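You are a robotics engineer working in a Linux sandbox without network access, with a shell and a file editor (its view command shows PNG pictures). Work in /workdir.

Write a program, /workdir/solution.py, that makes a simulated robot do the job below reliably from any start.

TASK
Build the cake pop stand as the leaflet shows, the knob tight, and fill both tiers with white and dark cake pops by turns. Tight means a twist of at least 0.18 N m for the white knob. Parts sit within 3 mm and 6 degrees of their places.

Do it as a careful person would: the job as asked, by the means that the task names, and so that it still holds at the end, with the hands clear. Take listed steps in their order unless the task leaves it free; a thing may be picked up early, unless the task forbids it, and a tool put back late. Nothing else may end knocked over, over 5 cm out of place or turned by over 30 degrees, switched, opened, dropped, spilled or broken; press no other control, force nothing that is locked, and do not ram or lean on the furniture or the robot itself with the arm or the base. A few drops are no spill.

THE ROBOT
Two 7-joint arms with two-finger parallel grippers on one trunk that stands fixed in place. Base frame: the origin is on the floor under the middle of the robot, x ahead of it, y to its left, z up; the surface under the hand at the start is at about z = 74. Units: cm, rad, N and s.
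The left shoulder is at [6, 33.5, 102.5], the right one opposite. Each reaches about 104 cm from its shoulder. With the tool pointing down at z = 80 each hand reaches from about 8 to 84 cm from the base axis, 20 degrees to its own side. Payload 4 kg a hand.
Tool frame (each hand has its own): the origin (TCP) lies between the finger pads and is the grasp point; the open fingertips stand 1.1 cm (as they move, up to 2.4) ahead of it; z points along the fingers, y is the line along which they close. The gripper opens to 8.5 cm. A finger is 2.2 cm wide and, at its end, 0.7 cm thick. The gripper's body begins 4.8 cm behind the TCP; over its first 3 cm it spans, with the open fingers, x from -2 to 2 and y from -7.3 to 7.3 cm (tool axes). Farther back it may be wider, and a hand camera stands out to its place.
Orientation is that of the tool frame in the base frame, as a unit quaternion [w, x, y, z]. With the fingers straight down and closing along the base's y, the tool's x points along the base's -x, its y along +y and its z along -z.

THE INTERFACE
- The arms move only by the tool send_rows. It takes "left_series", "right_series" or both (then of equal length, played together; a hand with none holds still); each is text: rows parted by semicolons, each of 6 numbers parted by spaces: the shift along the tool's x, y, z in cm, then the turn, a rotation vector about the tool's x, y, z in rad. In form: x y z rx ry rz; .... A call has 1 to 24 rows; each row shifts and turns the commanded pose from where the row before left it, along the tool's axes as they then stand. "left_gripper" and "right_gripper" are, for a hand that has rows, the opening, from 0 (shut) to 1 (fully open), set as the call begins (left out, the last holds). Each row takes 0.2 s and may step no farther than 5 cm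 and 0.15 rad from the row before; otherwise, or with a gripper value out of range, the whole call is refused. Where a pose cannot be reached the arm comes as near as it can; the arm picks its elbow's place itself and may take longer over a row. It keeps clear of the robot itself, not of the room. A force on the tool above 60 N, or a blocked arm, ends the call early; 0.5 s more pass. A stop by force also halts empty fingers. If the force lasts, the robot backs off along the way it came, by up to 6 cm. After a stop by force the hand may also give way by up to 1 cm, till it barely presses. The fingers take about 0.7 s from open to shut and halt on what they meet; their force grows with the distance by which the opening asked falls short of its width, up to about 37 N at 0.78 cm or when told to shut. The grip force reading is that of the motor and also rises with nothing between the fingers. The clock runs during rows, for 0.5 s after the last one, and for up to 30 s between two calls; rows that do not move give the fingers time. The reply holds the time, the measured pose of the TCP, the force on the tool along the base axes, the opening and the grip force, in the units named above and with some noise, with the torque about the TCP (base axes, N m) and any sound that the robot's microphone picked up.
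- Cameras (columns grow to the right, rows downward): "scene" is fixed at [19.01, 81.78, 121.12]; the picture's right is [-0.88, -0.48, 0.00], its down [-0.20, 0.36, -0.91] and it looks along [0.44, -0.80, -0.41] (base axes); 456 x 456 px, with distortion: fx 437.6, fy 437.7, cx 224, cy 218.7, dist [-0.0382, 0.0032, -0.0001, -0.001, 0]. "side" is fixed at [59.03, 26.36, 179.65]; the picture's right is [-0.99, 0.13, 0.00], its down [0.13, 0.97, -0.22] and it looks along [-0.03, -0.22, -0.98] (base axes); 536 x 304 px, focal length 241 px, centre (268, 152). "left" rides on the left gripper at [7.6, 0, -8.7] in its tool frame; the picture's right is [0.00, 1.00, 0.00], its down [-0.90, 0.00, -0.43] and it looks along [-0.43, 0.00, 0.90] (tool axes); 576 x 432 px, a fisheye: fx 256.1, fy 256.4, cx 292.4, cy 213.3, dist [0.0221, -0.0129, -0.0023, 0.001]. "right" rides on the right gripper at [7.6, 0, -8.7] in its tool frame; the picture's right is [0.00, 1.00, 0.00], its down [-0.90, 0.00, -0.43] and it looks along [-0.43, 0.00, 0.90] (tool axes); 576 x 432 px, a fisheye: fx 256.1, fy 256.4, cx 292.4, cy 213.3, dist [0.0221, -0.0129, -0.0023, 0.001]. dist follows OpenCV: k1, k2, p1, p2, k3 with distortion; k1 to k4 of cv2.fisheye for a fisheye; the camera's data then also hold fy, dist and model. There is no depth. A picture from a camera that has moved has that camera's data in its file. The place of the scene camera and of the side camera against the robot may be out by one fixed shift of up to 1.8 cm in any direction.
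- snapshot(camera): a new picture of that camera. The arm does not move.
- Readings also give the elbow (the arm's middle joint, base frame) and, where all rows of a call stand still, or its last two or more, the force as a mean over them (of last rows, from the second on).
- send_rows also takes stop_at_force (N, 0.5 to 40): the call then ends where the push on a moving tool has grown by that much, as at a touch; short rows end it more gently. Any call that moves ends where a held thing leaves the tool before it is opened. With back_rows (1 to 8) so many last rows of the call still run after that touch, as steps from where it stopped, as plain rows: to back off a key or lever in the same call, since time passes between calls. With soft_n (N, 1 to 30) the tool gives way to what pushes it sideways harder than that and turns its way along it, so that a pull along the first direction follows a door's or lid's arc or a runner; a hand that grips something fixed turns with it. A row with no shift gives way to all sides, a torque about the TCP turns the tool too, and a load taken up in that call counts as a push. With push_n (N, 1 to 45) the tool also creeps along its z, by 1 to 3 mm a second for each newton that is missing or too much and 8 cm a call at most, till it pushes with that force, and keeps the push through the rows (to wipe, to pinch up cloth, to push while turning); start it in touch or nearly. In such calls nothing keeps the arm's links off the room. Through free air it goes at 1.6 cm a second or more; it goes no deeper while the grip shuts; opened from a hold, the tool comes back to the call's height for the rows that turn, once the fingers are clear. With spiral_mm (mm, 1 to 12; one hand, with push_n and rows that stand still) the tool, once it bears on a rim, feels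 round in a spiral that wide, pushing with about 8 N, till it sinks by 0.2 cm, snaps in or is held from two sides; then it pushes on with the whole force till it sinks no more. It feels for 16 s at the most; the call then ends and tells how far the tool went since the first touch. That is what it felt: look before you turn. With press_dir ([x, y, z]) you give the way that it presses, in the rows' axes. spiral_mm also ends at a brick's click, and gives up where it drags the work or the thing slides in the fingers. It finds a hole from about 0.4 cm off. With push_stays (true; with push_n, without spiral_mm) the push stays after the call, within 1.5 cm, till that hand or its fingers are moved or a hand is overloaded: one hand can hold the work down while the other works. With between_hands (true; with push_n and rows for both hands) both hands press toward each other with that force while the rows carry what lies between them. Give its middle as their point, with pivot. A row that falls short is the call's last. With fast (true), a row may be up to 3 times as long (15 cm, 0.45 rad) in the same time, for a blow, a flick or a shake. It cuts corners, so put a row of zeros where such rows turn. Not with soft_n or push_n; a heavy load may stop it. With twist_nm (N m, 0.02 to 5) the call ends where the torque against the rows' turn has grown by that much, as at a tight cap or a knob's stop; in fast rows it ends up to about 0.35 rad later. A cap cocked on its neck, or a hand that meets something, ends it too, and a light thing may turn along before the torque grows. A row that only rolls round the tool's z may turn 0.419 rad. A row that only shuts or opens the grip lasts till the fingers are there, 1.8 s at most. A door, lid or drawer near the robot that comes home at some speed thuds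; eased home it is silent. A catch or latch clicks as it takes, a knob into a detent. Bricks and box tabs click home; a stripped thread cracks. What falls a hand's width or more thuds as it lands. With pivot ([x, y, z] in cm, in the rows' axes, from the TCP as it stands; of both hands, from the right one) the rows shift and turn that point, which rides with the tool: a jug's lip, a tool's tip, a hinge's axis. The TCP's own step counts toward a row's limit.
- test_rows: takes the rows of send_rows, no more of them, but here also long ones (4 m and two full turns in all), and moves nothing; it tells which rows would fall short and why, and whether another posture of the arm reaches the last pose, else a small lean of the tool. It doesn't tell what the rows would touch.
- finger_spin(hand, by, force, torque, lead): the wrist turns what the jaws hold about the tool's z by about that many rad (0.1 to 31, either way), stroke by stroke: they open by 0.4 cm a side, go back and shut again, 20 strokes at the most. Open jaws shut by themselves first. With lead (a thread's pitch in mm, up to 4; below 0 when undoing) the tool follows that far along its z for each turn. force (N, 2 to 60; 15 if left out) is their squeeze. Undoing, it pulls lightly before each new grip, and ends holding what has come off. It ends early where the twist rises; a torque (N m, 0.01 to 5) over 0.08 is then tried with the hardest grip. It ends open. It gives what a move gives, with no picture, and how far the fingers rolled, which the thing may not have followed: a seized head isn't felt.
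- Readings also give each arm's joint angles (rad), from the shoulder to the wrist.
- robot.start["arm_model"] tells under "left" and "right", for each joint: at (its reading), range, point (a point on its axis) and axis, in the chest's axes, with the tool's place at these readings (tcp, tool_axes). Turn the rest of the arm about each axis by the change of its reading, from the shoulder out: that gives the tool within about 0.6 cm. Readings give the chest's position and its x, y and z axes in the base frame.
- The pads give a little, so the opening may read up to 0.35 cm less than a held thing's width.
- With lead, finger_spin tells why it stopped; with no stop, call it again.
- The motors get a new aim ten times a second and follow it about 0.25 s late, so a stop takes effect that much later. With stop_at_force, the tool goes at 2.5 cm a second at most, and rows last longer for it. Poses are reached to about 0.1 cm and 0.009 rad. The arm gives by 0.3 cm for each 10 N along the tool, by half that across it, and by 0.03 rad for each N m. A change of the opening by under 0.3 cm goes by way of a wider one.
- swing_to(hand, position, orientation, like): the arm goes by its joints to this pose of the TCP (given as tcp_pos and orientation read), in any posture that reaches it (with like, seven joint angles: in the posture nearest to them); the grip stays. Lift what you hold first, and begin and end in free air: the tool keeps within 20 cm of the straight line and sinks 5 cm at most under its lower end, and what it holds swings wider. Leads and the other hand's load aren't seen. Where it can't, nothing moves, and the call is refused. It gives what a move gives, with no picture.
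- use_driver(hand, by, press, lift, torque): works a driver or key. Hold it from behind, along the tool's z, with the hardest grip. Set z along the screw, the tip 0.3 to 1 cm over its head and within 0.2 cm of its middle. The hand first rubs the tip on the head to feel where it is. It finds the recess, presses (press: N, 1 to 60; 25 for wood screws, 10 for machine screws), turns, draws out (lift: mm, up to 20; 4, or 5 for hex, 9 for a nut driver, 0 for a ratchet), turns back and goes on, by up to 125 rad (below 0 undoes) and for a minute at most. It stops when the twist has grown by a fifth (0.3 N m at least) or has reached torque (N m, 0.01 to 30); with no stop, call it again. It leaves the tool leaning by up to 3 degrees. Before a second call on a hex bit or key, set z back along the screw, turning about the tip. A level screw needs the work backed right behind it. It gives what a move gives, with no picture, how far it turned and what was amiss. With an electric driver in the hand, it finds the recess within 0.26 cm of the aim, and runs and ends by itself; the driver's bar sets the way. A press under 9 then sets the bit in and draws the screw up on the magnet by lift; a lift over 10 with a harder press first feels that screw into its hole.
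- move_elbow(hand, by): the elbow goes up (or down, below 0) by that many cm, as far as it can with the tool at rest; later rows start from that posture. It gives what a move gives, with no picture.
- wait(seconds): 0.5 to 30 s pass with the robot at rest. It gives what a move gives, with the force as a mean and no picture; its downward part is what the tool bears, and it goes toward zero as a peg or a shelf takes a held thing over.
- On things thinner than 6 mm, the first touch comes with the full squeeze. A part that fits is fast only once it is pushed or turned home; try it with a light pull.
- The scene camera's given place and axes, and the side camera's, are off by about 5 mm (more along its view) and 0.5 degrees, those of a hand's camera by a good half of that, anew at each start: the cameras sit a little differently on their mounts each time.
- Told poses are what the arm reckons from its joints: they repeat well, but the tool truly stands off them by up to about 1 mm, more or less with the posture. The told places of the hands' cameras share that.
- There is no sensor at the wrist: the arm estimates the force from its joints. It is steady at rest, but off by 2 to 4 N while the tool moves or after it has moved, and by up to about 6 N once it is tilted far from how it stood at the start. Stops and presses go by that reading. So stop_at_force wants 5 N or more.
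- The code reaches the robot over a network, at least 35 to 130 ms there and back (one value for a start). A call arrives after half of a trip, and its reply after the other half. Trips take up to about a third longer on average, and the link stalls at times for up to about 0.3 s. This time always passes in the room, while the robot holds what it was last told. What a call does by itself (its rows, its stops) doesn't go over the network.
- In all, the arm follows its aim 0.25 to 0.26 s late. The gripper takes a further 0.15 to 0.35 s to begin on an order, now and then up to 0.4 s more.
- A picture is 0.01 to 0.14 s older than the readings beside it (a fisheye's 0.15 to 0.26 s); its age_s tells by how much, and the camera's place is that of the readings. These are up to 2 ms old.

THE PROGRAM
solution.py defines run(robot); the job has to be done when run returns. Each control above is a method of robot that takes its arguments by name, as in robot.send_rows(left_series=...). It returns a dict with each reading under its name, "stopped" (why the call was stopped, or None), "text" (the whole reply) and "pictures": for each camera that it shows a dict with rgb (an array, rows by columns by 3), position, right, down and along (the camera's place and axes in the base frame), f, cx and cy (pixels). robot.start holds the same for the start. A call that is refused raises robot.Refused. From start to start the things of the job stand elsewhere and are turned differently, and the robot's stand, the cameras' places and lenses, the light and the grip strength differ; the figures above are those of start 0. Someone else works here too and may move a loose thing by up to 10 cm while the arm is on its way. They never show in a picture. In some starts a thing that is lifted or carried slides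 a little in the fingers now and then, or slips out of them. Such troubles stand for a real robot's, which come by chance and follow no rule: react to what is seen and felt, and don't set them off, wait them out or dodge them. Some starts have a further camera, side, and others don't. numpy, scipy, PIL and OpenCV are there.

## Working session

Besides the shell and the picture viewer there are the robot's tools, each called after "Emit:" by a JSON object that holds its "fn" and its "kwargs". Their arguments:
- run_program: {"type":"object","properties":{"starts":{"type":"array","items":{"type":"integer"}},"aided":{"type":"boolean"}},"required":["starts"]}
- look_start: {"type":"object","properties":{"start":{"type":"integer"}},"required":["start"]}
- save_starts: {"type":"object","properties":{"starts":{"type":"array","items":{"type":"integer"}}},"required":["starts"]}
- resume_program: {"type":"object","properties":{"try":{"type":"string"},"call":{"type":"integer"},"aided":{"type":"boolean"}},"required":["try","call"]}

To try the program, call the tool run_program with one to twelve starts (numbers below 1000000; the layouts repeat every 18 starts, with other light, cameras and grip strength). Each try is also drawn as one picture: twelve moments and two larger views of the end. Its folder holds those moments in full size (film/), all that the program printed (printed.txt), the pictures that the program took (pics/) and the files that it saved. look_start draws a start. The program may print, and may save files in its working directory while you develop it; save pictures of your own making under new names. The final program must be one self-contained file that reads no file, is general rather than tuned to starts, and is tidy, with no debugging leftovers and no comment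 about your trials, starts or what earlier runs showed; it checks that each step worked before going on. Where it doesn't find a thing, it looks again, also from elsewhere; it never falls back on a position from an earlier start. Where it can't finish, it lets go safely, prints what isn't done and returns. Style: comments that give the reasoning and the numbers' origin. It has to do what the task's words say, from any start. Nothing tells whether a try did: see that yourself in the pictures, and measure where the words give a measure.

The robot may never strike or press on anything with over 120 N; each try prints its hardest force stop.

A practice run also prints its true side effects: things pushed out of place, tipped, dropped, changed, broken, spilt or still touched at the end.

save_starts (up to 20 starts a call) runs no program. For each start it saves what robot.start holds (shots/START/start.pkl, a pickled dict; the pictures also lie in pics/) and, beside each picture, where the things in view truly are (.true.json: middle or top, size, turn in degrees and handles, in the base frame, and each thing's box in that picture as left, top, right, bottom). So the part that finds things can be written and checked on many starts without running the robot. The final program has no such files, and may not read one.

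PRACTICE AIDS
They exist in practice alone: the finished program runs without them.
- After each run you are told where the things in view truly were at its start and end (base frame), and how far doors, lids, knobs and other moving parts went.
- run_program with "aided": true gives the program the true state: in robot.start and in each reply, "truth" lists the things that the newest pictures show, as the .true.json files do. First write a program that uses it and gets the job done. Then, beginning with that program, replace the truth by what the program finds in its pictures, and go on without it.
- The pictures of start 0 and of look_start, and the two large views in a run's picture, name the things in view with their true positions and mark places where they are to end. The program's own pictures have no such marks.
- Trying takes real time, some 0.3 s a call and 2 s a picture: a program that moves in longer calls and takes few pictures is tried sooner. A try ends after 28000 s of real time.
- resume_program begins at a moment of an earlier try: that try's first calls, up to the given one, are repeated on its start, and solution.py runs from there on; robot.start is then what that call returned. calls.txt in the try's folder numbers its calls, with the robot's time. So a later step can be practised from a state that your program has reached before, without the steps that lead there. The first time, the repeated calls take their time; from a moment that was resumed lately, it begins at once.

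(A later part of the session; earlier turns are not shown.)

```bash
cd /workdir; cat > summ.py <<'E'
import json,pickle,sys,glob
for s in range(18):
    d=pickle.load(open(f'shots/{s}/start.pkl','rb'))
    print('=== start',s, list(d['pictures']), d['left_tcp_pos'], d['right_tcp_pos'], d['chest position'], d['pictures']['scene']['position'], d['pictures']['left']['rgb'].shape, d['pictures']['left']['f'], d['pictures']['scene']['rgb'].shape)
    seen={}
    for f in glob.glob(f'shots/{s}/pics/*.true.json'):
        for t in json.load(open(f))['things']:
            seen[(t['name'],tuple(t['centre']))]=t
    for k in sorted(seen):
        t=seen[k]
        print('   ',t['name'],t['centre'],t['size'],t['yaw'],t['tilt'],t['foot_top_z'], {k:v for k,v in t.items() if k not in ('name','centre','size','yaw','tilt','foot_top_z','box')} or '')
E
python3 summ.py
```

```text
=== start 0 ['scene', 'right', 'left', 'side'] [42.59, 17.3, 108.49] [49.43, -22.65, 105.42] [-0.02, 0.0, 102.47] [ 19.01  81.78 121.12] (432, 576, 3) 256.1 (456, 456, 3)
    brass collar [65.6, 45.8, 74.6] [2.2, 2.1, 1.2] -89.0 0 [74.0, 75.2] 
    dark cake pop [50.9, -24.6, 75.0] [3.2, 3.2, 11.0] -15.0 82 [72.4, 77.6] 
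    dark cake pop [62.3, -30.0, 80.0] [3.2, 3.2, 11.0] -90.0 1 [74.5, 85.5] 
    dark cake pop [62.4, -9.0, 80.0] [3.2, 3.2, 11.0] -90.0 0 [74.5, 85.5] 
    dark cake pop [69.3, -19.4, 80.0] [3.2, 3.2, 11.0] -90.0 1 [74.5, 85.5] 
    dark cake pop [69.3, -12.4, 80.0] [3.2, 3.2, 11.0] -90.0 1 [74.5, 85.5] 
    drying block [62.4, -19.5, 75.8] [24.4, 18.0, 3.6] -90.0 0 [74.0, 77.6] 
    round stand foot [58.6, 5.0, 80.7] [19.0, 18.7, 13.5] -91.0 0 [74.0, 87.5] 
    upper tier [62.4, 34.2, 76.6] [10.4, 10.4, 4.4] -90.0 0 [74.4, 78.8] 
    white cake pop [44.7, -20.4, 75.0] [3.2, 3.2, 11.0] 180.0 82 [72.4, 77.6] 
    white cake pop [55.3, -19.5, 80.0] [3.2, 3.2, 11.0] -90.0 1 [74.5, 85.5] 
    white cake pop [62.4, -23.1, 80.0] [3.2, 3.2, 11.0] -90.0 1 [74.5, 85.5] 
    white cake pop [62.4, -15.9, 80.0] [3.2, 3.2, 11.0] -90.0 1 [74.5, 85.5] 
    white cake pop [83.1, -18.4, 75.0] [3.2, 3.2, 11.0] -18.0 82 [72.4, 77.6] 
    white column [56.4, 23.0, 76.4] [3.0, 2.9, 4.0] -90.0 0 [74.4, 78.4] 
    white knob [68.4, 23.0, 75.9] [2.9, 2.9, 3.0] -90.0 0 [74.4, 77.4] 
=== start 1 ['scene', 'right', 'left', 'side'] [50.95, 18.88, 104.23] [48.34, -24.81, 102.91] [-0.01, -0.0, 102.46] [  5.19  70.84 121.61] (432, 576, 3) 256.1 (456, 456, 3)
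    brass collar [61.3, 41.7, 75.0] [2.2, 2.1, 1.2] -118.0 0 [74.4, 75.6] 
    dark cake pop [60.3, -21.4, 80.0] [3.2, 3.2, 11.0] -90.0 1 [74.5, 85.5] 
    dark cake pop [67.3, -25.0, 80.0] [3.2, 3.2, 11.0] -90.0 1 [74.5, 85.5] 
    dark cake pop [67.4, -4.1, 80.0] [3.2, 3.2, 11.0] -90.0 1 [74.5, 85.5] 
    dark cake pop [74.3, -7.4, 80.0] [3.2, 3.2, 11.0] -90.0 1 [74.5, 85.5] 
    dark cake pop [85.1, -15.4, 75.0] [3.2, 3.2, 11.0] 82.0 82 [72.4, 77.6] 
    drying block [67.4, -14.5, 75.8] [24.4, 18.0, 3.6] -90.0 0 [74.0, 77.6] 
    round stand foot [63.5, 10.8, 80.7] [19.0, 18.7, 13.5] -92.0 0 [74.0, 87.5] 
    upper tier [71.9, 36.8, 76.6] [10.4, 10.4, 4.4] -180.0 0 [74.4, 78.8] 
    white cake pop [47.0, -5.8, 75.0] [3.2, 3.2, 11.0] -7.0 82 [72.1, 77.9] 
    white cake pop [60.5, -7.4, 80.0] [3.2, 3.2, 11.0] -90.0 1 [74.5, 85.5] 
    white cake pop [67.4, -18.1, 80.0] [3.2, 3.2, 11.0] -90.0 1 [74.5, 85.5] 
    white cake pop [67.4, -10.9, 80.0] [3.2, 3.2, 11.0] -90.0 1 [74.5, 85.5] 
    white cake pop [87.7, -22.1, 75.0] [3.2, 3.2, 11.0] 95.0 82 [72.4, 77.6] 
    white column [54.7, 33.2, 76.0] [3.0, 2.9, 4.0] 39.0 0 [74.0, 78.0] 
    white knob [75.2, 28.2, 75.9] [2.9, 2.9, 3.0] -90.0 0 [74.4, 77.4] 
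=== start 2 ['scene', 'right', 'left', 'side'] [49.86, 21.65, 100.06] [50.12, -21.04, 101.57] [-0.01, -0.01, 102.48] [ 10.43  74.62 114.28] (432, 576, 3) 256.1 (456, 456, 3)
    brass collar [54.7, 27.6, 74.6] [2.2, 2.1, 1.2] 8.0 0 [74.0, 75.2] 
    dark cake pop [53.1, -31.3, 75.0] [3.2, 3.2, 11.0] -157.0 82 [72.4, 77.6] 
    dark cake pop [67.3, -25.0, 80.0] [3.2, 3.2, 11.0] -90.0 1 [74.5, 85.5] 
    dark cake pop [67.4, -4.0, 80.0] [3.2, 3.2, 11.0] -90.0 0 [74.5, 85.5] 
    dark cake pop [74.3, -7.4, 80.0] [3.2, 3.2, 11.0] -90.0 1 [74.5, 85.5] 
    dark cake pop [81.4, -13.8, 75.0] [3.2, 3.2, 11.0] 45.0 82 [72.6, 77.4] 
    drying block [67.4, -14.5, 75.8] [24.4, 18.0, 3.6] -90.0 0 [74.0, 77.6] 
    round stand foot [64.1, 10.4, 80.7] [19.0, 18.7, 13.5] -81.0 0 [74.0, 87.5] 
    upper tier [66.3, 40.9, 76.6] [10.4, 10.4, 4.4] -2.0 0 [74.4, 78.8] 
    white cake pop [58.4, -17.1, 77.9] [3.2, 3.2, 11.0] 8.0 72 [74.4, 81.3] 
    white cake pop [61.5, 2.2, 77.6] [3.2, 3.2, 11.0] 155.0 122 [73.0, 82.2] 
    white cake pop [67.4, -18.1, 80.0] [3.2, 3.2, 11.0] -90.0 1 [74.5, 85.5] 
    white cake pop [67.4, -10.9, 80.0] [3.2, 3.2, 11.0] -90.0 1 [74.5, 85.5] 
    white cake pop [74.4, -21.5, 80.0] [3.2, 3.2, 11.0] -90.0 0 [74.5, 85.5] 
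    white column [69.2, 28.5, 76.4] [3.0, 2.9, 4.0] -108.0 0 [74.4, 78.4] 
    white knob [74.5, 28.0, 75.9] [2.9, 2.9, 3.0] -90.0 0 [74.4, 77.4] 
=== start 3 ['scene', 'right', 'left', 'side'] [54.24, 3.27, 110.04] [46.36, -42.33, 101.5] [-0.01, -0.0, 102.49] [ 10.5   74.16 106.77] (432, 576, 3) 256.1 (456, 456, 3)
    brass collar [70.4, 29.7, 75.0] [2.2, 2.1, 1.2] -130.0 0 [74.4, 75.6] 
    dark cake pop [40.3, -32.2, 75.0] [3.2, 3.2, 11.0] 10.0 82 [72.4, 77.6] 
    dark cake pop [62.3, -40.0, 80.0] [3.2, 3.2, 11.0] -90.0 1 [74.5, 85.5] 
    dark cake pop [62.4, -19.0, 80.0] [3.2, 3.2, 11.0] -90.0 0 [74.5, 85.5] 
    dark cake pop [69.3, -29.4, 80.0] [3.2, 3.2, 11.0] -90.0 1 [74.5, 85.5] 
    dark cake pop [69.3, -22.4, 80.0] [3.2, 3.2, 11.0] -90.0 1 [74.5, 85.5] 
    drying block [62.4, -29.5, 75.8] [24.4, 18.0, 3.6] -90.0 0 [74.0, 77.6] 
    round stand foot [58.8, -5.8, 80.7] [19.0, 18.7, 13.5] -92.0 0 [74.0, 87.5] 
    upper tier [59.7, 23.0, 76.6] [10.4, 10.4, 4.4] 118.0 0 [74.4, 78.8] 
    white cake pop [46.9, -31.1, 75.0] [3.2, 3.2, 11.0] -72.0 82 [72.4, 77.6] 
    white cake pop [48.6, -23.4, 75.0] [3.2, 3.2, 11.0] 153.0 82 [72.4, 77.6] 
    white cake pop [62.4, -33.1, 80.0] [3.2, 3.2, 11.0] -90.0 1 [74.5, 85.5] 
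    white cake pop [62.5, -25.9, 80.0] [3.2, 3.2, 11.0] -90.0 1 [74.5, 85.5] 
    white cake pop [69.4, -36.5, 80.0] [3.2, 3.2, 11.0] -90.0 0 [74.5, 85.5] 
    white column [49.8, 11.1, 76.0] [3.0, 2.9, 4.0] -118.0 0 [74.0, 78.0] 
    white knob [68.4, 13.0, 75.9] [2.9, 2.9, 3.0] -90.0 0 [74.4, 77.4] 
=== start 4 ['scene', 'right', 'left', 'side'] [48.43, 24.61, 102.31] [43.91, -13.64, 106.55] [-0.01, 0.01, 102.48] [ 21.51  89.2  107.97] (432, 576, 3) 256.1 (456, 456, 3)
    brass collar [59.2, 37.4, 75.0] [2.2, 2.1, 1.2] -92.0 0 [74.4, 75.6] 
    dark cake pop [53.7, -25.4, 75.0] [3.2, 3.2, 11.0] -81.0 82 [72.4, 77.6] 
    dark cake pop [67.3, -20.1, 80.0] [3.2, 3.2, 11.0] -90.0 1 [74.5, 85.5] 
    dark cake pop [67.4, 1.0, 80.0] [3.2, 3.2, 11.0] -90.0 0 [74.5, 85.5] 
    dark cake pop [74.3, -9.4, 80.0] [3.2, 3.2, 11.0] -90.0 1 [74.5, 85.5] 
    dark cake pop [74.3, -2.4, 80.0] [3.2, 3.2, 11.0] -90.0 1 [74.5, 85.5] 
    round stand foot [65.0, 15.8, 80.7] [19.0, 18.7, 13.5] -99.0 0 [74.0, 87.5] 
    stand parts tray [67.7, 40.1, 74.5] [23.0, 20.0, 1.1] -91.0 0 [74.0, 75.1] 
    upper tier [70.0, 44.7, 76.6] [10.4, 10.4, 4.4] -25.0 0 [74.4, 78.8] 
    white cake pop [46.2, 0.5, 75.0] [3.2, 3.2, 11.0] -81.0 82 [72.6, 77.4] 
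    white cake pop [55.8, -7.4, 75.0] [3.2, 3.2, 11.0] -176.0 82 [72.4, 77.6] 
    white cake pop [67.4, -13.1, 80.0] [3.2, 3.2, 11.0] -90.0 1 [74.5, 85.5] 
    white cake pop [67.4, -5.9, 80.0] [3.2, 3.2, 11.0] -90.0 1 [74.5, 85.5] 
    white cake pop [74.4, -16.5, 80.0] [3.2, 3.2, 11.0] -90.0 0 [74.5, 85.5] 
    white column [67.1, 34.2, 76.4] [3.0, 2.9, 4.0] 118.0 0 [74.4, 78.4] 
    white knob [76.0, 32.8, 75.9] [2.9, 2.9, 3.0] 158.0 0 [74.4, 77.4] 
=== start 5 ['scene', 'right', 'left', 'side'] [52.38, 14.79, 103.68] [49.15, -23.3, 106.41] [-0.01, -0.01, 102.49] [ 10.49  76.33 118.42] (432, 576, 3) 256.1 (456, 456, 3)
    brass collar [49.7, 34.9, 74.6] [2.2, 2.1, 1.2] -158.0 0 [74.0, 75.2] 
    dark cake pop [55.3, -26.4, 80.0] [3.2, 3.2, 11.0] -90.0 1 [74.5, 85.5] 
    dark cake pop [62.3, -30.0, 80.0] [3.2, 3.2, 11.0] -90.0 1 [74.5, 85.5] 
    dark cake pop [62.4, -9.1, 80.0] [3.2, 3.2, 11.0] -90.0 1 [74.5, 85.5] 
    dark cake pop [69.3, -19.4, 80.0] [3.2, 3.2, 11.0] -90.0 1 [74.5, 85.5] 
    dark cake pop [71.1, -14.6, 77.9] [3.2, 3.2, 11.0] -97.0 73 [74.2, 81.6] 
    drying block [62.4, -19.5, 75.8] [24.4, 18.0, 3.6] -90.0 0 [74.0, 77.6] 
    round stand foot [57.5, 5.0, 80.7] [19.0, 18.7, 13.5] -95.0 0 [74.0, 87.5] 
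    upper tier [65.3, 36.0, 76.6] [10.4, 10.4, 4.4] 171.0 0 [74.4, 78.8] 
    white cake pop [49.1, -19.2, 75.0] [3.2, 3.2, 11.0] 162.0 82 [72.4, 77.6] 
    white cake pop [53.1, -12.0, 77.7] [3.2, 3.2, 11.0] 151.0 70 [74.2, 81.3] 
    white cake pop [62.4, -23.1, 80.0] [3.2, 3.2, 11.0] -90.0 1 [74.5, 85.5] 
    white cake pop [62.4, -15.9, 80.0] [3.2, 3.2, 11.0] -90.0 1 [74.5, 85.5] 
    white cake pop [82.3, -19.4, 75.0] [3.2, 3.2, 11.0] 60.0 82 [72.4, 77.6] 
    white column [49.7, 23.8, 76.0] [3.0, 2.9, 4.0] -104.0 0 [74.0, 78.0] 
    white knob [68.4, 23.0, 75.9] [2.9, 2.9, 3.0] -90.0 0 [74.4, 77.4] 
=== start 6 ['scene', 'right', 'left', 'side'] [52.61, 13.9, 101.1] [45.23, -30.08, 109.77] [-0.0, -0.0, 102.47] [ 17.24 120.79 112.66] (432, 576, 3) 256.1 (456, 456, 3)
    brass collar [63.2, 21.6, 75.0] [2.2, 2.1, 1.2] -44.0 0 [74.4, 75.6] 
    dark cake pop [57.1, -34.0, 75.0] [3.2, 3.2, 11.0] 0.0 82 [72.4, 77.6] 
    dark cake pop [67.3, -35.0, 80.0] [3.2, 3.2, 11.0] -90.0 1 [74.5, 85.5] 
    dark cake pop [67.4, -14.0, 80.0] [3.2, 3.2, 11.0] -90.0 0 [74.5, 85.5] 
    dark cake pop [74.3, -17.4, 80.0] [3.2, 3.2, 11.0] -90.0 1 [74.5, 85.5] 
    dark cake pop [80.0, -25.3, 75.0] [3.2, 3.2, 11.0] -175.0 82 [72.4, 77.6] 
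    round stand foot [62.2, 0.4, 80.7] [19.0, 18.7, 13.5] -94.0 0 [74.0, 87.5] 
    stand parts tray [68.1, 25.8, 74.5] [23.0, 20.0, 1.1] -88.0 0 [74.0, 75.1] 
    upper tier [67.9, 30.0, 76.6] [10.4, 10.4, 4.4] -88.0 0 [74.4, 78.8] 
    white cake pop [47.4, -27.0, 75.0] [3.2, 3.2, 11.0] 168.0 82 [72.4, 77.6] 
    white cake pop [58.2, -16.7, 79.5] [3.2, 3.2, 11.0] 110.0 2 [73.9, 85.1] 
    white cake pop [67.4, -28.1, 80.0] [3.2, 3.2, 11.0] -90.0 1 [74.5, 85.5] 
    white cake pop [67.5, -20.9, 80.0] [3.2, 3.2, 11.0] -90.0 1 [74.5, 85.5] 
    white cake pop [85.4, -36.4, 75.0] [3.2, 3.2, 11.0] 116.0 82 [72.4, 77.6] 
    white column [54.3, 24.1, 76.0] [3.0, 2.9, 4.0] 88.0 0 [74.0, 78.0] 
    white knob [73.6, 21.7, 75.9] [2.9, 2.9, 3.0] 149.0 0 [74.4, 77.4] 
=== start 7 ['scene', 'right', 'left', 'side'] [47.02, 27.3, 106.8] [50.84, -19.33, 102.45] [0.01, -0.01, 102.5] [ 26.89  93.59 108.56] (432, 576, 3) 256.1 (456, 456, 3)
    brass collar [55.0, 38.6, 74.6] [2.2, 2.1, 1.2] -22.0 0 [74.0, 75.2] 
    dark cake pop [45.8, -9.0, 75.0] [3.2, 3.2, 11.0] 15.0 82 [72.4, 77.6] 
    dark cake pop [67.3, -15.0, 80.0] [3.2, 3.2, 11.0] -90.0 1 [74.5, 85.5] 
    dark cake pop [67.4, 6.0, 80.0] [3.2, 3.2, 11.0] -90.0 0 [74.5, 85.5] 
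    dark cake pop [74.3, 2.6, 80.0] [3.2, 3.2, 11.0] -90.0 1 [74.5, 85.5] 
    dark cake pop [80.8, 0.2, 75.0] [3.2, 3.2, 11.0] -40.0 82 [72.0, 78.0] 
    drying block [67.4, -4.5, 75.8] [24.4, 18.0, 3.6] -90.0 0 [74.0, 77.6] 
    round stand foot [63.3, 21.2, 80.7] [19.0, 18.7, 13.5] -98.0 0 [74.0, 87.5] 
    upper tier [67.4, 49.2, 76.6] [10.4, 10.4, 4.4] -90.0 0 [74.4, 78.8] 
    white cake pop [53.1, 0.9, 75.0] [3.2, 3.2, 11.0] -20.0 82 [72.4, 77.6] 
    white cake pop [60.5, 2.6, 80.0] [3.2, 3.2, 11.0] -90.0 1 [74.5, 85.5] 
    white cake pop [67.4, -8.1, 80.0] [3.2, 3.2, 11.0] -90.0 1 [74.5, 85.5] 
    white cake pop [67.4, -0.9, 80.0] [3.2, 3.2, 11.0] -90.0 1 [74.5, 85.5] 
    white cake pop [74.4, -11.4, 80.0] [3.2, 3.2, 11.0] -90.0 1 [74.5, 85.5] 
    white column [51.8, 44.7, 76.0] [3.0, 2.9, 4.0] -169.0 0 [74.0, 78.0] 
    white knob [75.5, 44.2, 75.9] [2.9, 2.9, 3.0] 57.0 0 [74.4, 77.4] 
=== start 8 ['scene', 'right', 'left', 'side'] [47.66, 26.02, 100.17] [51.83, -16.23, 101.37] [-0.01, -0.01, 102.49] [ 26.55  94.8  121.73] (432, 576, 3) 256.1 (456, 456, 3)
    brass collar [67.9, 41.9, 75.0] [2.2, 2.1, 1.2] 156.0 0 [74.4, 75.6] 
    dark cake pop [60.3, -11.4, 80.0] [3.2, 3.2, 11.0] -90.0 1 [74.5, 85.5] 
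    dark cake pop [67.3, -15.0, 80.0] [3.2, 3.2, 11.0] -90.0 1 [74.5, 85.5] 
    dark cake pop [67.4, 6.0, 80.0] [3.2, 3.2, 11.0] -90.0 0 [74.5, 85.5] 
    dark cake pop [74.3, -4.4, 80.0] [3.2, 3.2, 11.0] -90.0 1 [74.5, 85.5] 
    dark cake pop [74.3, 2.6, 80.0] [3.2, 3.2, 11.0] -90.0 1 [74.5, 85.5] 
    drying block [67.4, -4.5, 75.8] [24.4, 18.0, 3.6] -90.0 0 [74.0, 77.6] 
    round stand foot [62.4, 21.6, 80.7] [19.0, 18.7, 13.5] -92.0 0 [74.0, 87.5] 
    upper tier [63.7, 51.0, 76.6] [10.4, 10.4, 4.4] 9.0 0 [74.4, 78.8] 
    white cake pop [50.9, 2.4, 75.0] [3.2, 3.2, 11.0] -177.0 82 [72.4, 77.6] 
    white cake pop [60.3, -4.5, 80.0] [3.2, 3.2, 11.0] -90.0 1 [74.5, 85.5] 
    white cake pop [67.4, -8.1, 80.0] [3.2, 3.2, 11.0] -90.0 1 [74.5, 85.5] 
    white cake pop [67.4, -0.9, 80.0] [3.2, 3.2, 11.0] -90.0 1 [74.5, 85.5] 
    white cake pop [84.5, -6.4, 75.0] [3.2, 3.2, 11.0] 169.0 82 [72.4, 77.6] 
    white column [73.8, 45.1, 76.4] [3.0, 2.9, 4.0] -86.0 0 [74.4, 78.4] 
    white knob [74.2, 36.8, 75.9] [2.9, 2.9, 3.0] 44.0 0 [74.4, 77.4] 
=== start 9 ['scene', 'right', 'left', 'side'] [48.39, 24.71, 105.09] [44.63, -11.11, 108.35] [-0.01, -0.0, 102.47] [ 29.15  90.42 127.61] (432, 576, 3) 256.1 (456, 456, 3)
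    brass collar [75.4, 39.9, 75.0] [2.2, 2.1, 1.2] -168.0 0 [74.4, 75.6] 
    dark cake pop [54.7, -17.9, 75.0] [3.2, 3.2, 11.0] 35.0 82 [72.1, 77.9] 
    dark cake pop [67.4, -20.1, 80.0] [3.2, 3.2, 11.0] -90.0 1 [74.5, 85.5] 
    dark cake pop [67.4, 0.9, 80.0] [3.2, 3.2, 11.0] -90.0 1 [74.5, 85.5] 
    dark cake pop [74.3, -9.4, 80.0] [3.2, 3.2, 11.0] -90.0 1 [74.5, 85.5] 
    dark cake pop [74.4, -2.5, 80.0] [3.2, 3.2, 11.0] -90.0 0 [74.5, 85.5] 
    round stand foot [62.4, 16.1, 80.7] [19.0, 18.7, 13.5] -98.0 0 [74.0, 87.5] 
    stand parts tray [67.4, 40.0, 74.5] [23.0, 20.0, 1.1] -90.0 0 [74.0, 75.1] 
    upper tier [67.4, 44.2, 76.6] [10.4, 10.4, 4.4] -90.0 0 [74.4, 78.8] 
    white cake pop [53.1, -7.6, 75.0] [3.2, 3.2, 11.0] 117.0 82 [72.4, 77.6] 
    white cake pop [66.2, 8.1, 77.3] [3.2, 3.2, 11.0] -162.0 118 [72.8, 81.8] 
    white cake pop [67.4, -13.1, 80.0] [3.2, 3.2, 11.0] -90.0 1 [74.5, 85.5] 
    white cake pop [67.4, -6.0, 80.0] [3.2, 3.2, 11.0] -90.0 0 [74.5, 85.5] 
    white cake pop [81.3, -16.4, 75.0] [3.2, 3.2, 11.0] 12.0 82 [72.4, 77.6] 
    white column [45.6, 28.4, 76.0] [3.0, 2.9, 4.0] 103.0 0 [74.0, 78.0] 
    white knob [73.4, 33.0, 75.9] [2.9, 2.9, 3.0] -90.0 0 [74.4, 77.4] 
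=== start 10 ['scene', 'right', 'left', 'side'] [46.9, 27.45, 102.73] [52.69, -13.33, 100.11] [-0.01, 0.01, 102.48] [ -6.52 119.92 110.33] (432, 576, 3) 256.1 (456, 456, 3)
    brass collar [75.2, 49.0, 74.6] [2.2, 2.1, 1.2] -103.0 0 [74.0, 75.2] 
    dark cake pop [41.6, -11.6, 75.0] [3.2, 3.2, 11.0] 6.0 82 [72.4, 77.6] 
    dark cake pop [62.3, -15.1, 80.0] [3.2, 3.2, 11.0] -90.0 1 [74.5, 85.5] 
    dark cake pop [62.4, 6.0, 80.0] [3.2, 3.2, 11.0] -90.0 0 [74.5, 85.5] 
    dark cake pop [69.3, -4.4, 80.0] [3.2, 3.2, 11.0] -90.0 1 [74.5, 85.5] 
    dark cake pop [72.4, 5.9, 75.0] [3.2, 3.2, 11.0] 28.0 82 [72.0, 78.0] 
    drying block [62.4, -4.5, 75.8] [24.4, 18.0, 3.6] -90.0 0 [74.0, 77.6] 
    round stand foot [60.5, 19.7, 80.7] [19.0, 18.7, 13.5] -90.0 0 [74.0, 87.5] 
    upper tier [61.7, 48.9, 76.6] [10.4, 10.4, 4.4] -177.0 0 [74.4, 78.8] 
    white cake pop [47.2, -1.6, 75.0] [3.2, 3.2, 11.0] -142.0 82 [72.4, 77.6] 
    white cake pop [55.3, -4.6, 80.0] [3.2, 3.2, 11.0] -90.0 1 [74.5, 85.5] 
    white cake pop [62.4, -8.1, 80.0] [3.2, 3.2, 11.0] -90.0 1 [74.5, 85.5] 
    white cake pop [62.4, -0.9, 80.0] [3.2, 3.2, 11.0] -90.0 1 [74.5, 85.5] 
    white cake pop [69.4, -11.5, 80.0] [3.2, 3.2, 11.0] -90.0 0 [74.5, 85.5] 
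    white column [53.0, 46.6, 76.4] [3.0, 2.9, 4.0] 49.0 0 [74.4, 78.4] 
    white knob [64.9, 38.5, 75.9] [2.9, 2.9, 3.0] -90.0 0 [74.4, 77.4] 
=== start 11 ['scene', 'right', 'left', 'side'] [43.57, 14.7, 106.02] [51.76, -16.6, 100.49] [-0.01, -0.0, 102.47] [ 11.03  79.9  113.16] (432, 576, 3) 256.1 (456, 456, 3)
    brass collar [66.9, 30.1, 75.0] [2.2, 2.1, 1.2] -80.0 0 [74.4, 75.6] 
    dark cake pop [58.3, -21.2, 77.8] [3.2, 3.2, 11.0] -63.0 71 [73.8, 81.7] 
    dark cake pop [67.3, -25.0, 80.0] [3.2, 3.2, 11.0] -90.0 1 [74.5, 85.5] 
    dark cake pop [67.4, -4.0, 80.0] [3.2, 3.2, 11.0] -90.0 0 [74.5, 85.5] 
    dark cake pop [74.3, -14.4, 80.0] [3.2, 3.2, 11.0] -90.0 1 [74.5, 85.5] 
    dark cake pop [74.3, -7.4, 80.0] [3.2, 3.2, 11.0] -90.0 1 [74.5, 85.5] 
    drying block [67.4, -14.5, 75.8] [24.4, 18.0, 3.6] -90.0 0 [74.0, 77.6] 
    round stand foot [62.6, 11.2, 80.7] [19.0, 18.7, 13.5] -95.0 0 [74.0, 87.5] 
    upper tier [66.2, 40.0, 76.6] [10.4, 10.4, 4.4] 78.0 0 [74.4, 78.8] 
    white cake pop [45.1, -4.9, 75.0] [3.2, 3.2, 11.0] 21.0 82 [72.4, 77.6] 
    white cake pop [60.3, -14.5, 80.0] [3.2, 3.2, 11.0] -90.0 1 [74.5, 85.5] 
    white cake pop [67.4, -18.1, 80.0] [3.2, 3.2, 11.0] -90.0 1 [74.5, 85.5] 
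    white cake pop [67.4, -10.9, 80.0] [3.2, 3.2, 11.0] -90.0 1 [74.5, 85.5] 
    white cake pop [84.0, -19.0, 75.0] [3.2, 3.2, 11.0] 179.0 82 [72.4, 77.6] 
    white column [61.0, 29.1, 76.4] [3.0, 2.9, 4.0] -80.0 0 [74.4, 78.4] 
    white knob [72.8, 31.2, 75.9] [2.9, 2.9, 3.0] -80.0 0 [74.4, 77.4] 
=== start 12 ['scene', 'right', 'left', 'side'] [42.23, 18.14, 109.66] [42.31, -18.14, 106.38] [-0.0, -0.0, 102.49] [  6.2   81.03 120.55] (432, 576, 3) 256.1 (456, 456, 3)
    brass collar [68.5, 43.6, 75.0] [2.2, 2.1, 1.2] -2.0 0 [74.4, 75.6] 
    dark cake pop [55.3, -16.4, 80.0] [3.2, 3.2, 11.0] -90.0 1 [74.5, 85.5] 
    dark cake pop [62.3, -20.1, 80.0] [3.2, 3.2, 11.0] -90.0 1 [74.5, 85.5] 
    dark cake pop [62.4, 1.0, 80.0] [3.2, 3.2, 11.0] -90.0 0 [74.5, 85.5] 
    dark cake pop [69.3, -2.5, 80.0] [3.2, 3.2, 11.0] -90.0 1 [74.5, 85.5] 
    dark cake pop [81.3, -11.7, 75.0] [3.2, 3.2, 11.0] -108.0 82 [72.4, 77.6] 
    drying block [62.4, -9.5, 75.8] [24.4, 18.0, 3.6] -90.0 0 [74.0, 77.6] 
    round stand foot [59.5, 16.5, 80.7] [19.0, 18.7, 13.5] -87.0 0 [74.0, 87.5] 
    upper tier [58.8, 46.0, 76.6] [10.4, 10.4, 4.4] -163.0 0 [74.4, 78.8] 
    white cake pop [51.1, -3.2, 75.0] [3.2, 3.2, 11.0] 5.0 82 [72.4, 77.6] 
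    white cake pop [55.3, -9.6, 80.0] [3.2, 3.2, 11.0] -90.0 1 [74.5, 85.5] 
    white cake pop [62.4, -13.1, 80.0] [3.2, 3.2, 11.0] -90.0 1 [74.5, 85.5] 
    white cake pop [62.4, -5.9, 80.0] [3.2, 3.2, 11.0] -90.0 1 [74.5, 85.5] 
    white cake pop [77.7, -22.5, 75.0] [3.2, 3.2, 11.0] 180.0 82 [72.4, 77.6] 
    white column [69.8, 36.6, 76.4] [3.0, 2.9, 4.0] -84.0 0 [74.4, 78.4] 
    white knob [75.0, 40.4, 75.5] [2.9, 2.9, 3.0] 9.0 0 [74.0, 77.0] 
=== start 13 ['scene', 'right', 'left', 'side'] [42.06, 18.62, 107.84] [44.24, -12.55, 106.37] [-0.0, -0.01, 102.47] [ -9.96 122.75 117.66] (432, 576, 3) 256.1 (456, 456, 3)
    brass collar [63.4, 40.4, 75.0] [2.2, 2.1, 1.2] 88.0 0 [74.4, 75.6] 
    dark cake pop [58.5, -9.5, 77.9] [3.2, 3.2, 11.0] -61.0 72 [74.2, 81.6] 
    dark cake pop [67.3, -15.1, 80.0] [3.2, 3.2, 11.0] -90.0 1 [74.5, 85.5] 
    dark cake pop [67.4, 6.0, 80.0] [3.2, 3.2, 11.0] -90.0 0 [74.5, 85.5] 
    dark cake pop [74.3, 2.6, 80.0] [3.2, 3.2, 11.0] -90.0 1 [74.5, 85.5] 
    dark cake pop [83.1, -6.3, 75.0] [3.2, 3.2, 11.0] 95.0 82 [72.4, 77.6] 
    drying block [67.4, -4.5, 75.8] [24.4, 18.0, 3.6] -90.0 0 [74.0, 77.6] 
    round stand foot [62.0, 21.1, 80.7] [19.0, 18.7, 13.5] -90.0 0 [74.0, 87.5] 
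    upper tier [66.2, 52.2, 76.6] [10.4, 10.4, 4.4] -149.0 0 [74.4, 78.8] 
    white cake pop [60.3, -4.6, 80.0] [3.2, 3.2, 11.0] -90.0 1 [74.5, 85.5] 
    white cake pop [60.5, 2.6, 80.0] [3.2, 3.2, 11.0] -90.0 1 [74.5, 85.5] 
    white cake pop [67.4, -8.1, 80.0] [3.2, 3.2, 11.0] -90.0 1 [74.5, 85.5] 
    white cake pop [67.4, -0.9, 80.0] [3.2, 3.2, 11.0] -90.0 1 [74.5, 85.5] 
    white cake pop [83.2, -17.4, 75.0] [3.2, 3.2, 11.0] 101.0 82 [72.4, 77.6] 
    white column [44.9, 35.8, 76.0] [3.0, 2.9, 4.0] 64.0 0 [74.0, 78.0] 
    white knob [74.6, 40.6, 75.9] [2.9, 2.9, 3.0] -164.0 0 [74.4, 77.4] 
=== start 14 ['scene', 'right', 'left', 'side'] [53.41, 10.11, 99.91] [45.8, -29.34, 101.93] [0.01, 0.01, 102.48] [ 16.01  77.22 122.34] (432, 576, 3) 256.1 (456, 456, 3)
    brass collar [62.4, 25.1, 75.0] [2.2, 2.1, 1.2] -84.0 0 [74.4, 75.6] 
    dark cake pop [43.3, -31.9, 75.0] [3.2, 3.2, 11.0] -118.0 82 [72.4, 77.6] 
    dark cake pop [62.4, -30.1, 80.0] [3.2, 3.2, 11.0] -90.0 1 [74.5, 85.5] 
    dark cake pop [62.4, -9.0, 80.0] [3.2, 3.2, 11.0] -90.0 0 [74.5, 85.5] 
    dark cake pop [69.3, -19.4, 80.0] [3.2, 3.2, 11.0] -90.0 1 [74.5, 85.5] 
    dark cake pop [73.1, -14.8, 75.0] [3.2, 3.2, 11.0] 171.0 82 [72.4, 77.6] 
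    drying block [62.4, -19.5, 75.8] [24.4, 18.0, 3.6] -90.0 0 [74.0, 77.6] 
    round stand foot [54.5, 5.8, 80.7] [19.0, 18.7, 13.5] -90.0 0 [74.0, 87.5] 
    upper tier [65.7, 36.2, 76.6] [10.4, 10.4, 4.4] -14.0 0 [74.4, 78.8] 
    white cake pop [46.3, -19.5, 75.0] [3.2, 3.2, 11.0] 7.0 82 [72.4, 77.6] 
    white cake pop [47.2, -11.2, 75.0] [3.2, 3.2, 11.0] -157.0 82 [72.4, 77.6] 
    white cake pop [62.4, -23.1, 80.0] [3.2, 3.2, 11.0] -90.0 1 [74.5, 85.5] 
    white cake pop [62.4, -15.9, 80.0] [3.2, 3.2, 11.0] -90.0 1 [74.5, 85.5] 
    white cake pop [69.4, -26.5, 80.0] [3.2, 3.2, 11.0] -90.0 0 [74.5, 85.5] 
    white column [54.4, 25.3, 76.4] [3.0, 2.9, 4.0] 81.0 0 [74.4, 78.4] 
    white knob [68.3, 25.7, 75.9] [2.9, 2.9, 3.0] -84.0 0 [74.4, 77.4] 
=== start 15 ['scene', 'right', 'left', 'side'] [44.66, 11.05, 104.92] [47.91, -40.5, 103.1] [0.01, 0.02, 102.47] [ 27.43  76.39 116.94] (432, 576, 3) 256.1 (456, 456, 3)
    brass collar [40.4, 16.8, 74.6] [2.2, 2.1, 1.2] 107.0 0 [74.0, 75.2] 
    dark cake pop [52.1, -36.2, 75.0] [3.2, 3.2, 11.0] 11.0 82 [72.4, 77.6] 
    dark cake pop [62.3, -35.0, 80.0] [3.2, 3.2, 11.0] -90.0 1 [74.5, 85.5] 
    dark cake pop [62.4, -14.0, 80.0] [3.2, 3.2, 11.0] -90.0 0 [74.5, 85.5] 
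    dark cake pop [69.3, -24.4, 80.0] [3.2, 3.2, 11.0] -90.0 1 [74.5, 85.5] 
    dark cake pop [72.3, -14.2, 75.0] [3.2, 3.2, 11.0] 17.0 82 [72.4, 77.6] 
    drying block [62.4, -24.5, 75.8] [24.4, 18.0, 3.6] -90.0 0 [74.0, 77.6] 
    round stand foot [54.9, 1.3, 80.7] [19.0, 18.7, 13.5] -92.0 0 [74.0, 87.5] 
    upper tier [60.0, 30.2, 76.6] [10.4, 10.4, 4.4] -88.0 0 [74.4, 78.8] 
    white cake pop [46.7, -23.1, 75.0] [3.2, 3.2, 11.0] 111.0 82 [72.4, 77.6] 
    white cake pop [55.5, -17.4, 80.0] [3.2, 3.2, 11.0] -90.0 1 [74.5, 85.5] 
    white cake pop [62.4, -28.1, 80.0] [3.2, 3.2, 11.0] -90.0 1 [74.5, 85.5] 
    white cake pop [62.4, -20.9, 80.0] [3.2, 3.2, 11.0] -90.0 1 [74.5, 85.5] 
    white cake pop [69.4, -31.4, 80.0] [3.2, 3.2, 11.0] -90.0 1 [74.5, 85.5] 
    white column [48.4, 28.6, 76.0] [3.0, 2.9, 4.0] -68.0 0 [74.0, 78.0] 
    white knob [67.8, 18.3, 75.9] [2.9, 2.9, 3.0] -99.0 0 [74.4, 77.4] 
=== start 16 ['scene', 'right', 'left', 'side'] [51.75, 16.56, 102.19] [48.04, -25.43, 108.26] [-0.01, 0.0, 102.47] [  7.88 114.93 117.48] (432, 576, 3) 256.1 (456, 456, 3)
    brass collar [41.1, 31.3, 74.6] [2.2, 2.1, 1.2] 113.0 0 [74.0, 75.2] 
    dark cake pop [50.3, -34.8, 75.0] [3.2, 3.2, 11.0] 55.0 82 [72.4, 77.6] 
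    dark cake pop [62.3, -30.0, 80.0] [3.2, 3.2, 11.0] -90.0 1 [74.5, 85.5] 
    dark cake pop [62.4, -9.0, 80.0] [3.2, 3.2, 11.0] -90.0 0 [74.5, 85.5] 
    dark cake pop [69.3, -19.4, 80.0] [3.2, 3.2, 11.0] -90.0 1 [74.5, 85.5] 
    dark cake pop [71.3, -6.7, 75.0] [3.2, 3.2, 11.0] -11.0 82 [72.4, 77.6] 
    round stand foot [56.7, 6.0, 80.7] [19.0, 18.7, 13.5] -91.0 0 [74.0, 87.5] 
    stand parts tray [62.4, 30.0, 74.5] [23.0, 20.0, 1.1] -90.0 0 [74.0, 75.1] 
    upper tier [58.7, 35.8, 76.6] [10.4, 10.4, 4.4] 87.0 0 [74.4, 78.8] 
    white cake pop [46.8, -22.8, 75.0] [3.2, 3.2, 11.0] 13.0 82 [72.4, 77.6] 
    white cake pop [50.5, -11.5, 75.0] [3.2, 3.2, 11.0] 12.0 82 [72.4, 77.6] 
    white cake pop [62.4, -23.1, 80.0] [3.2, 3.2, 11.0] -90.0 1 [74.5, 85.5] 
    white cake pop [62.4, -15.9, 80.0] [3.2, 3.2, 11.0] -90.0 1 [74.5, 85.5] 
    white cake pop [77.8, -21.2, 75.0] [3.2, 3.2, 11.0] -141.0 82 [72.4, 77.6] 
    white column [50.3, 21.7, 76.0] [3.0, 2.9, 4.0] 171.0 0 [74.0, 78.0] 
    white knob [67.7, 24.9, 75.9] [2.9, 2.9, 3.0] 29.0 0 [74.4, 77.4] 
=== start 17 ['scene', 'right', 'left', 'side'] [51.7, 25.89, 103.59] [43.14, -15.8, 105.85] [0.01, -0.01, 102.47] [  4.03 118.82 121.41] (432, 576, 3) 256.1 (456, 456, 3)
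    brass collar [59.7, 45.2, 75.0] [2.2, 2.1, 1.2] -175.0 0 [74.4, 75.6] 
    dark cake pop [45.7, -12.7, 75.0] [3.2, 3.2, 11.0] -11.0 82 [72.4, 77.6] 
    dark cake pop [67.3, -20.1, 80.0] [3.2, 3.2, 11.0] -90.0 1 [74.5, 85.5] 
    dark cake pop [67.4, 1.0, 80.0] [3.2, 3.2, 11.0] -90.0 0 [74.5, 85.5] 
    dark cake pop [74.3, -9.4, 80.0] [3.2, 3.2, 11.0] -90.0 1 [74.5, 85.5] 
    dark cake pop [74.9, 4.0, 75.0] [3.2, 3.2, 11.0] 98.0 82 [72.4, 77.6] 
    round stand foot [61.7, 16.5, 80.7] [19.0, 18.7, 13.5] -88.0 0 [74.0, 87.5] 
    stand parts tray [67.4, 40.0, 74.5] [23.0, 20.0, 1.1] -90.0 0 [74.0, 75.1] 
    upper tier [71.1, 41.2, 76.6] [10.4, 10.4, 4.4] -3.0 0 [74.4, 78.8] 
    white cake pop [53.1, -8.1, 75.0] [3.2, 3.2, 11.0] 171.0 82 [72.4, 77.6] 
    white cake pop [60.5, -2.4, 80.0] [3.2, 3.2, 11.0] -90.0 1 [74.5, 85.5] 
    white cake pop [67.4, -13.1, 80.0] [3.2, 3.2, 11.0] -90.0 1 [74.5, 85.5] 
    white cake pop [67.4, -5.9, 80.0] [3.2, 3.2, 11.0] -90.0 1 [74.5, 85.5] 
    white cake pop [81.4, -16.7, 75.0] [3.2, 3.2, 11.0] 2.0 82 [72.4, 77.6] 
    white column [86.5, 40.1, 76.0] [3.0, 2.9, 4.0] 108.0 0 [74.0, 78.0] 
    white knob [73.4, 33.0, 75.9] [2.9, 2.9, 3.0] -90.0 0 [74.4, 77.4] 
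```

```bash
cd /workdir; mkdir -p v; python3 -c "
from PIL import Image
for j,cam in enumerate(['scene']):
    W=Image.new('RGB',(3*640,2*480))
    for k in range(3):
        W=Image.new('RGB',(3*640,2*480))
        for i in range(6):
            s=k*6+i
            im=Image.open(f'shots/{s}/pics/000_{cam}.png')
            W.paste(im,((i%3)*640,(i//3)*480))
        W.save(f'v/{cam}{k}.png')
"
```

```text
(no output)
```

View /workdir/v/scene0.png

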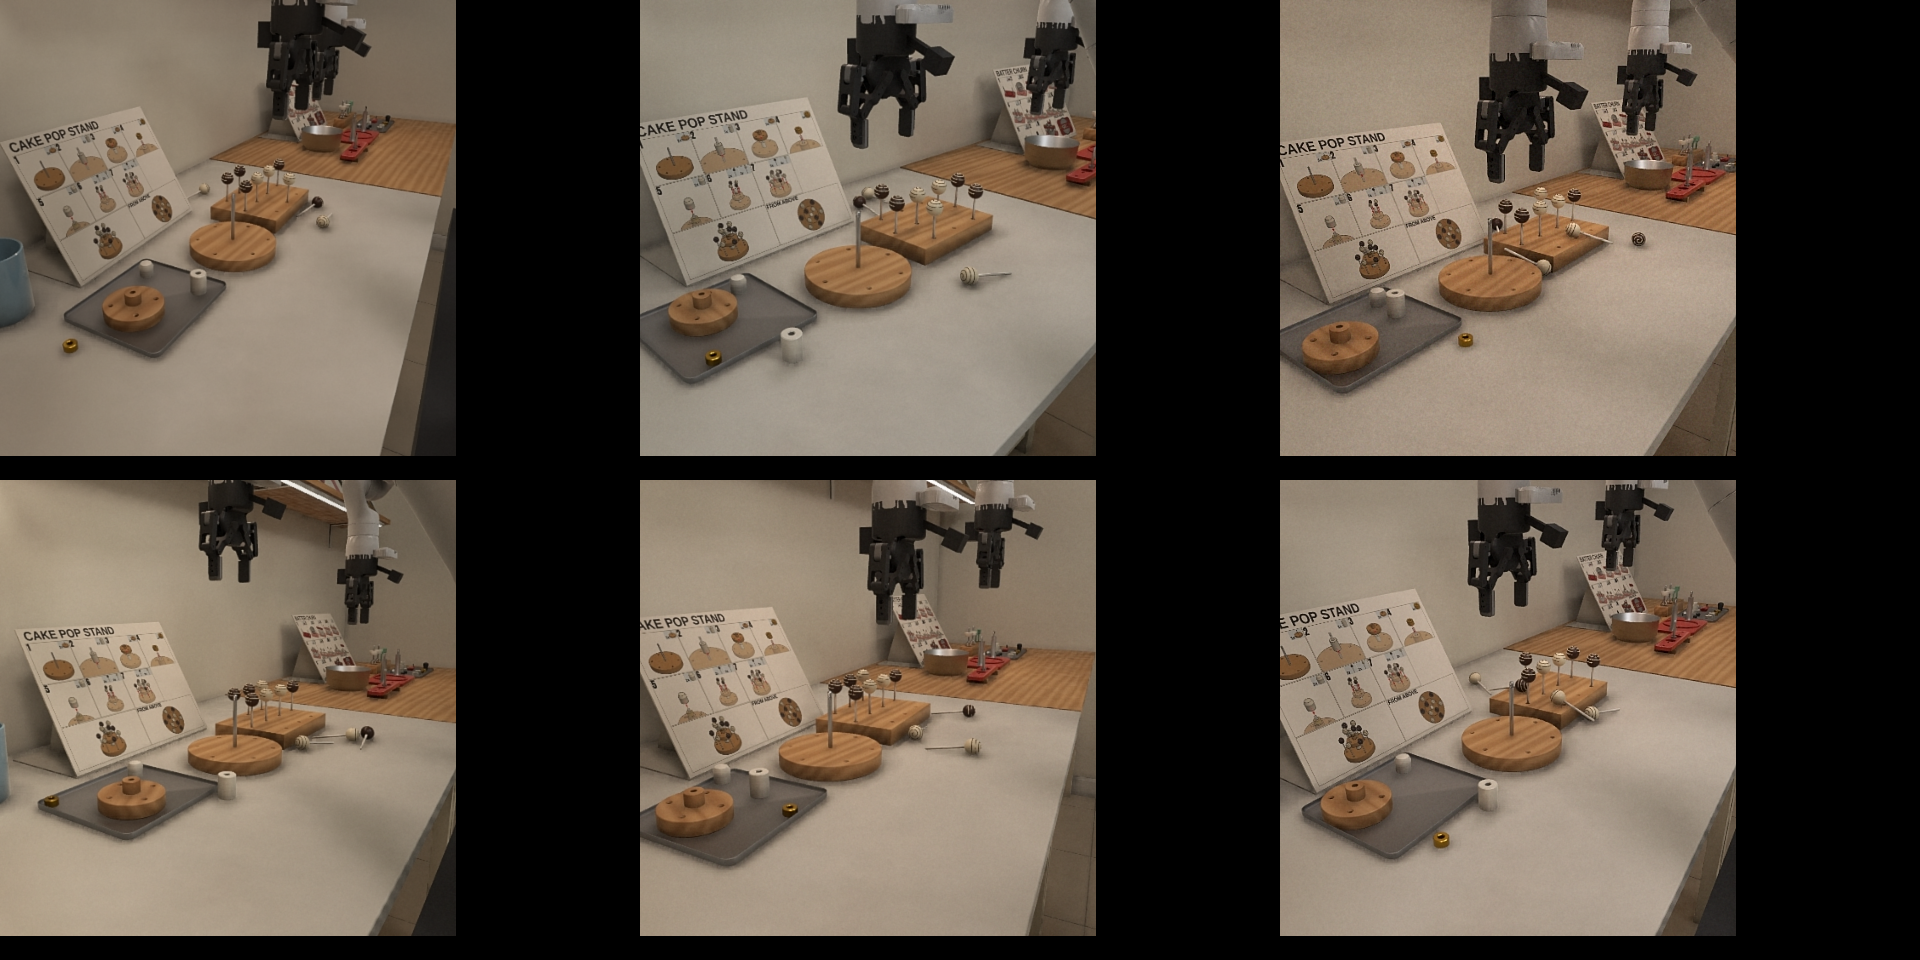

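```bash
cd /workdir; python3 -c "
from PIL import Image
W=Image.new('RGB',(1900,912))
im=Image.open('shots/0/pics/000_side.png'); W.paste(im.crop((130,0,400,304)).resize((810,912),Image.LANCZOS),(0,0))
im=Image.open('shots/0/pics/000_scene.png'); W.paste(im.crop((0,90,270,318)).resize((1080,912),Image.LANCZOS),(815,0))
W.save('v/a.png')
"
```

```text
(no output)
```

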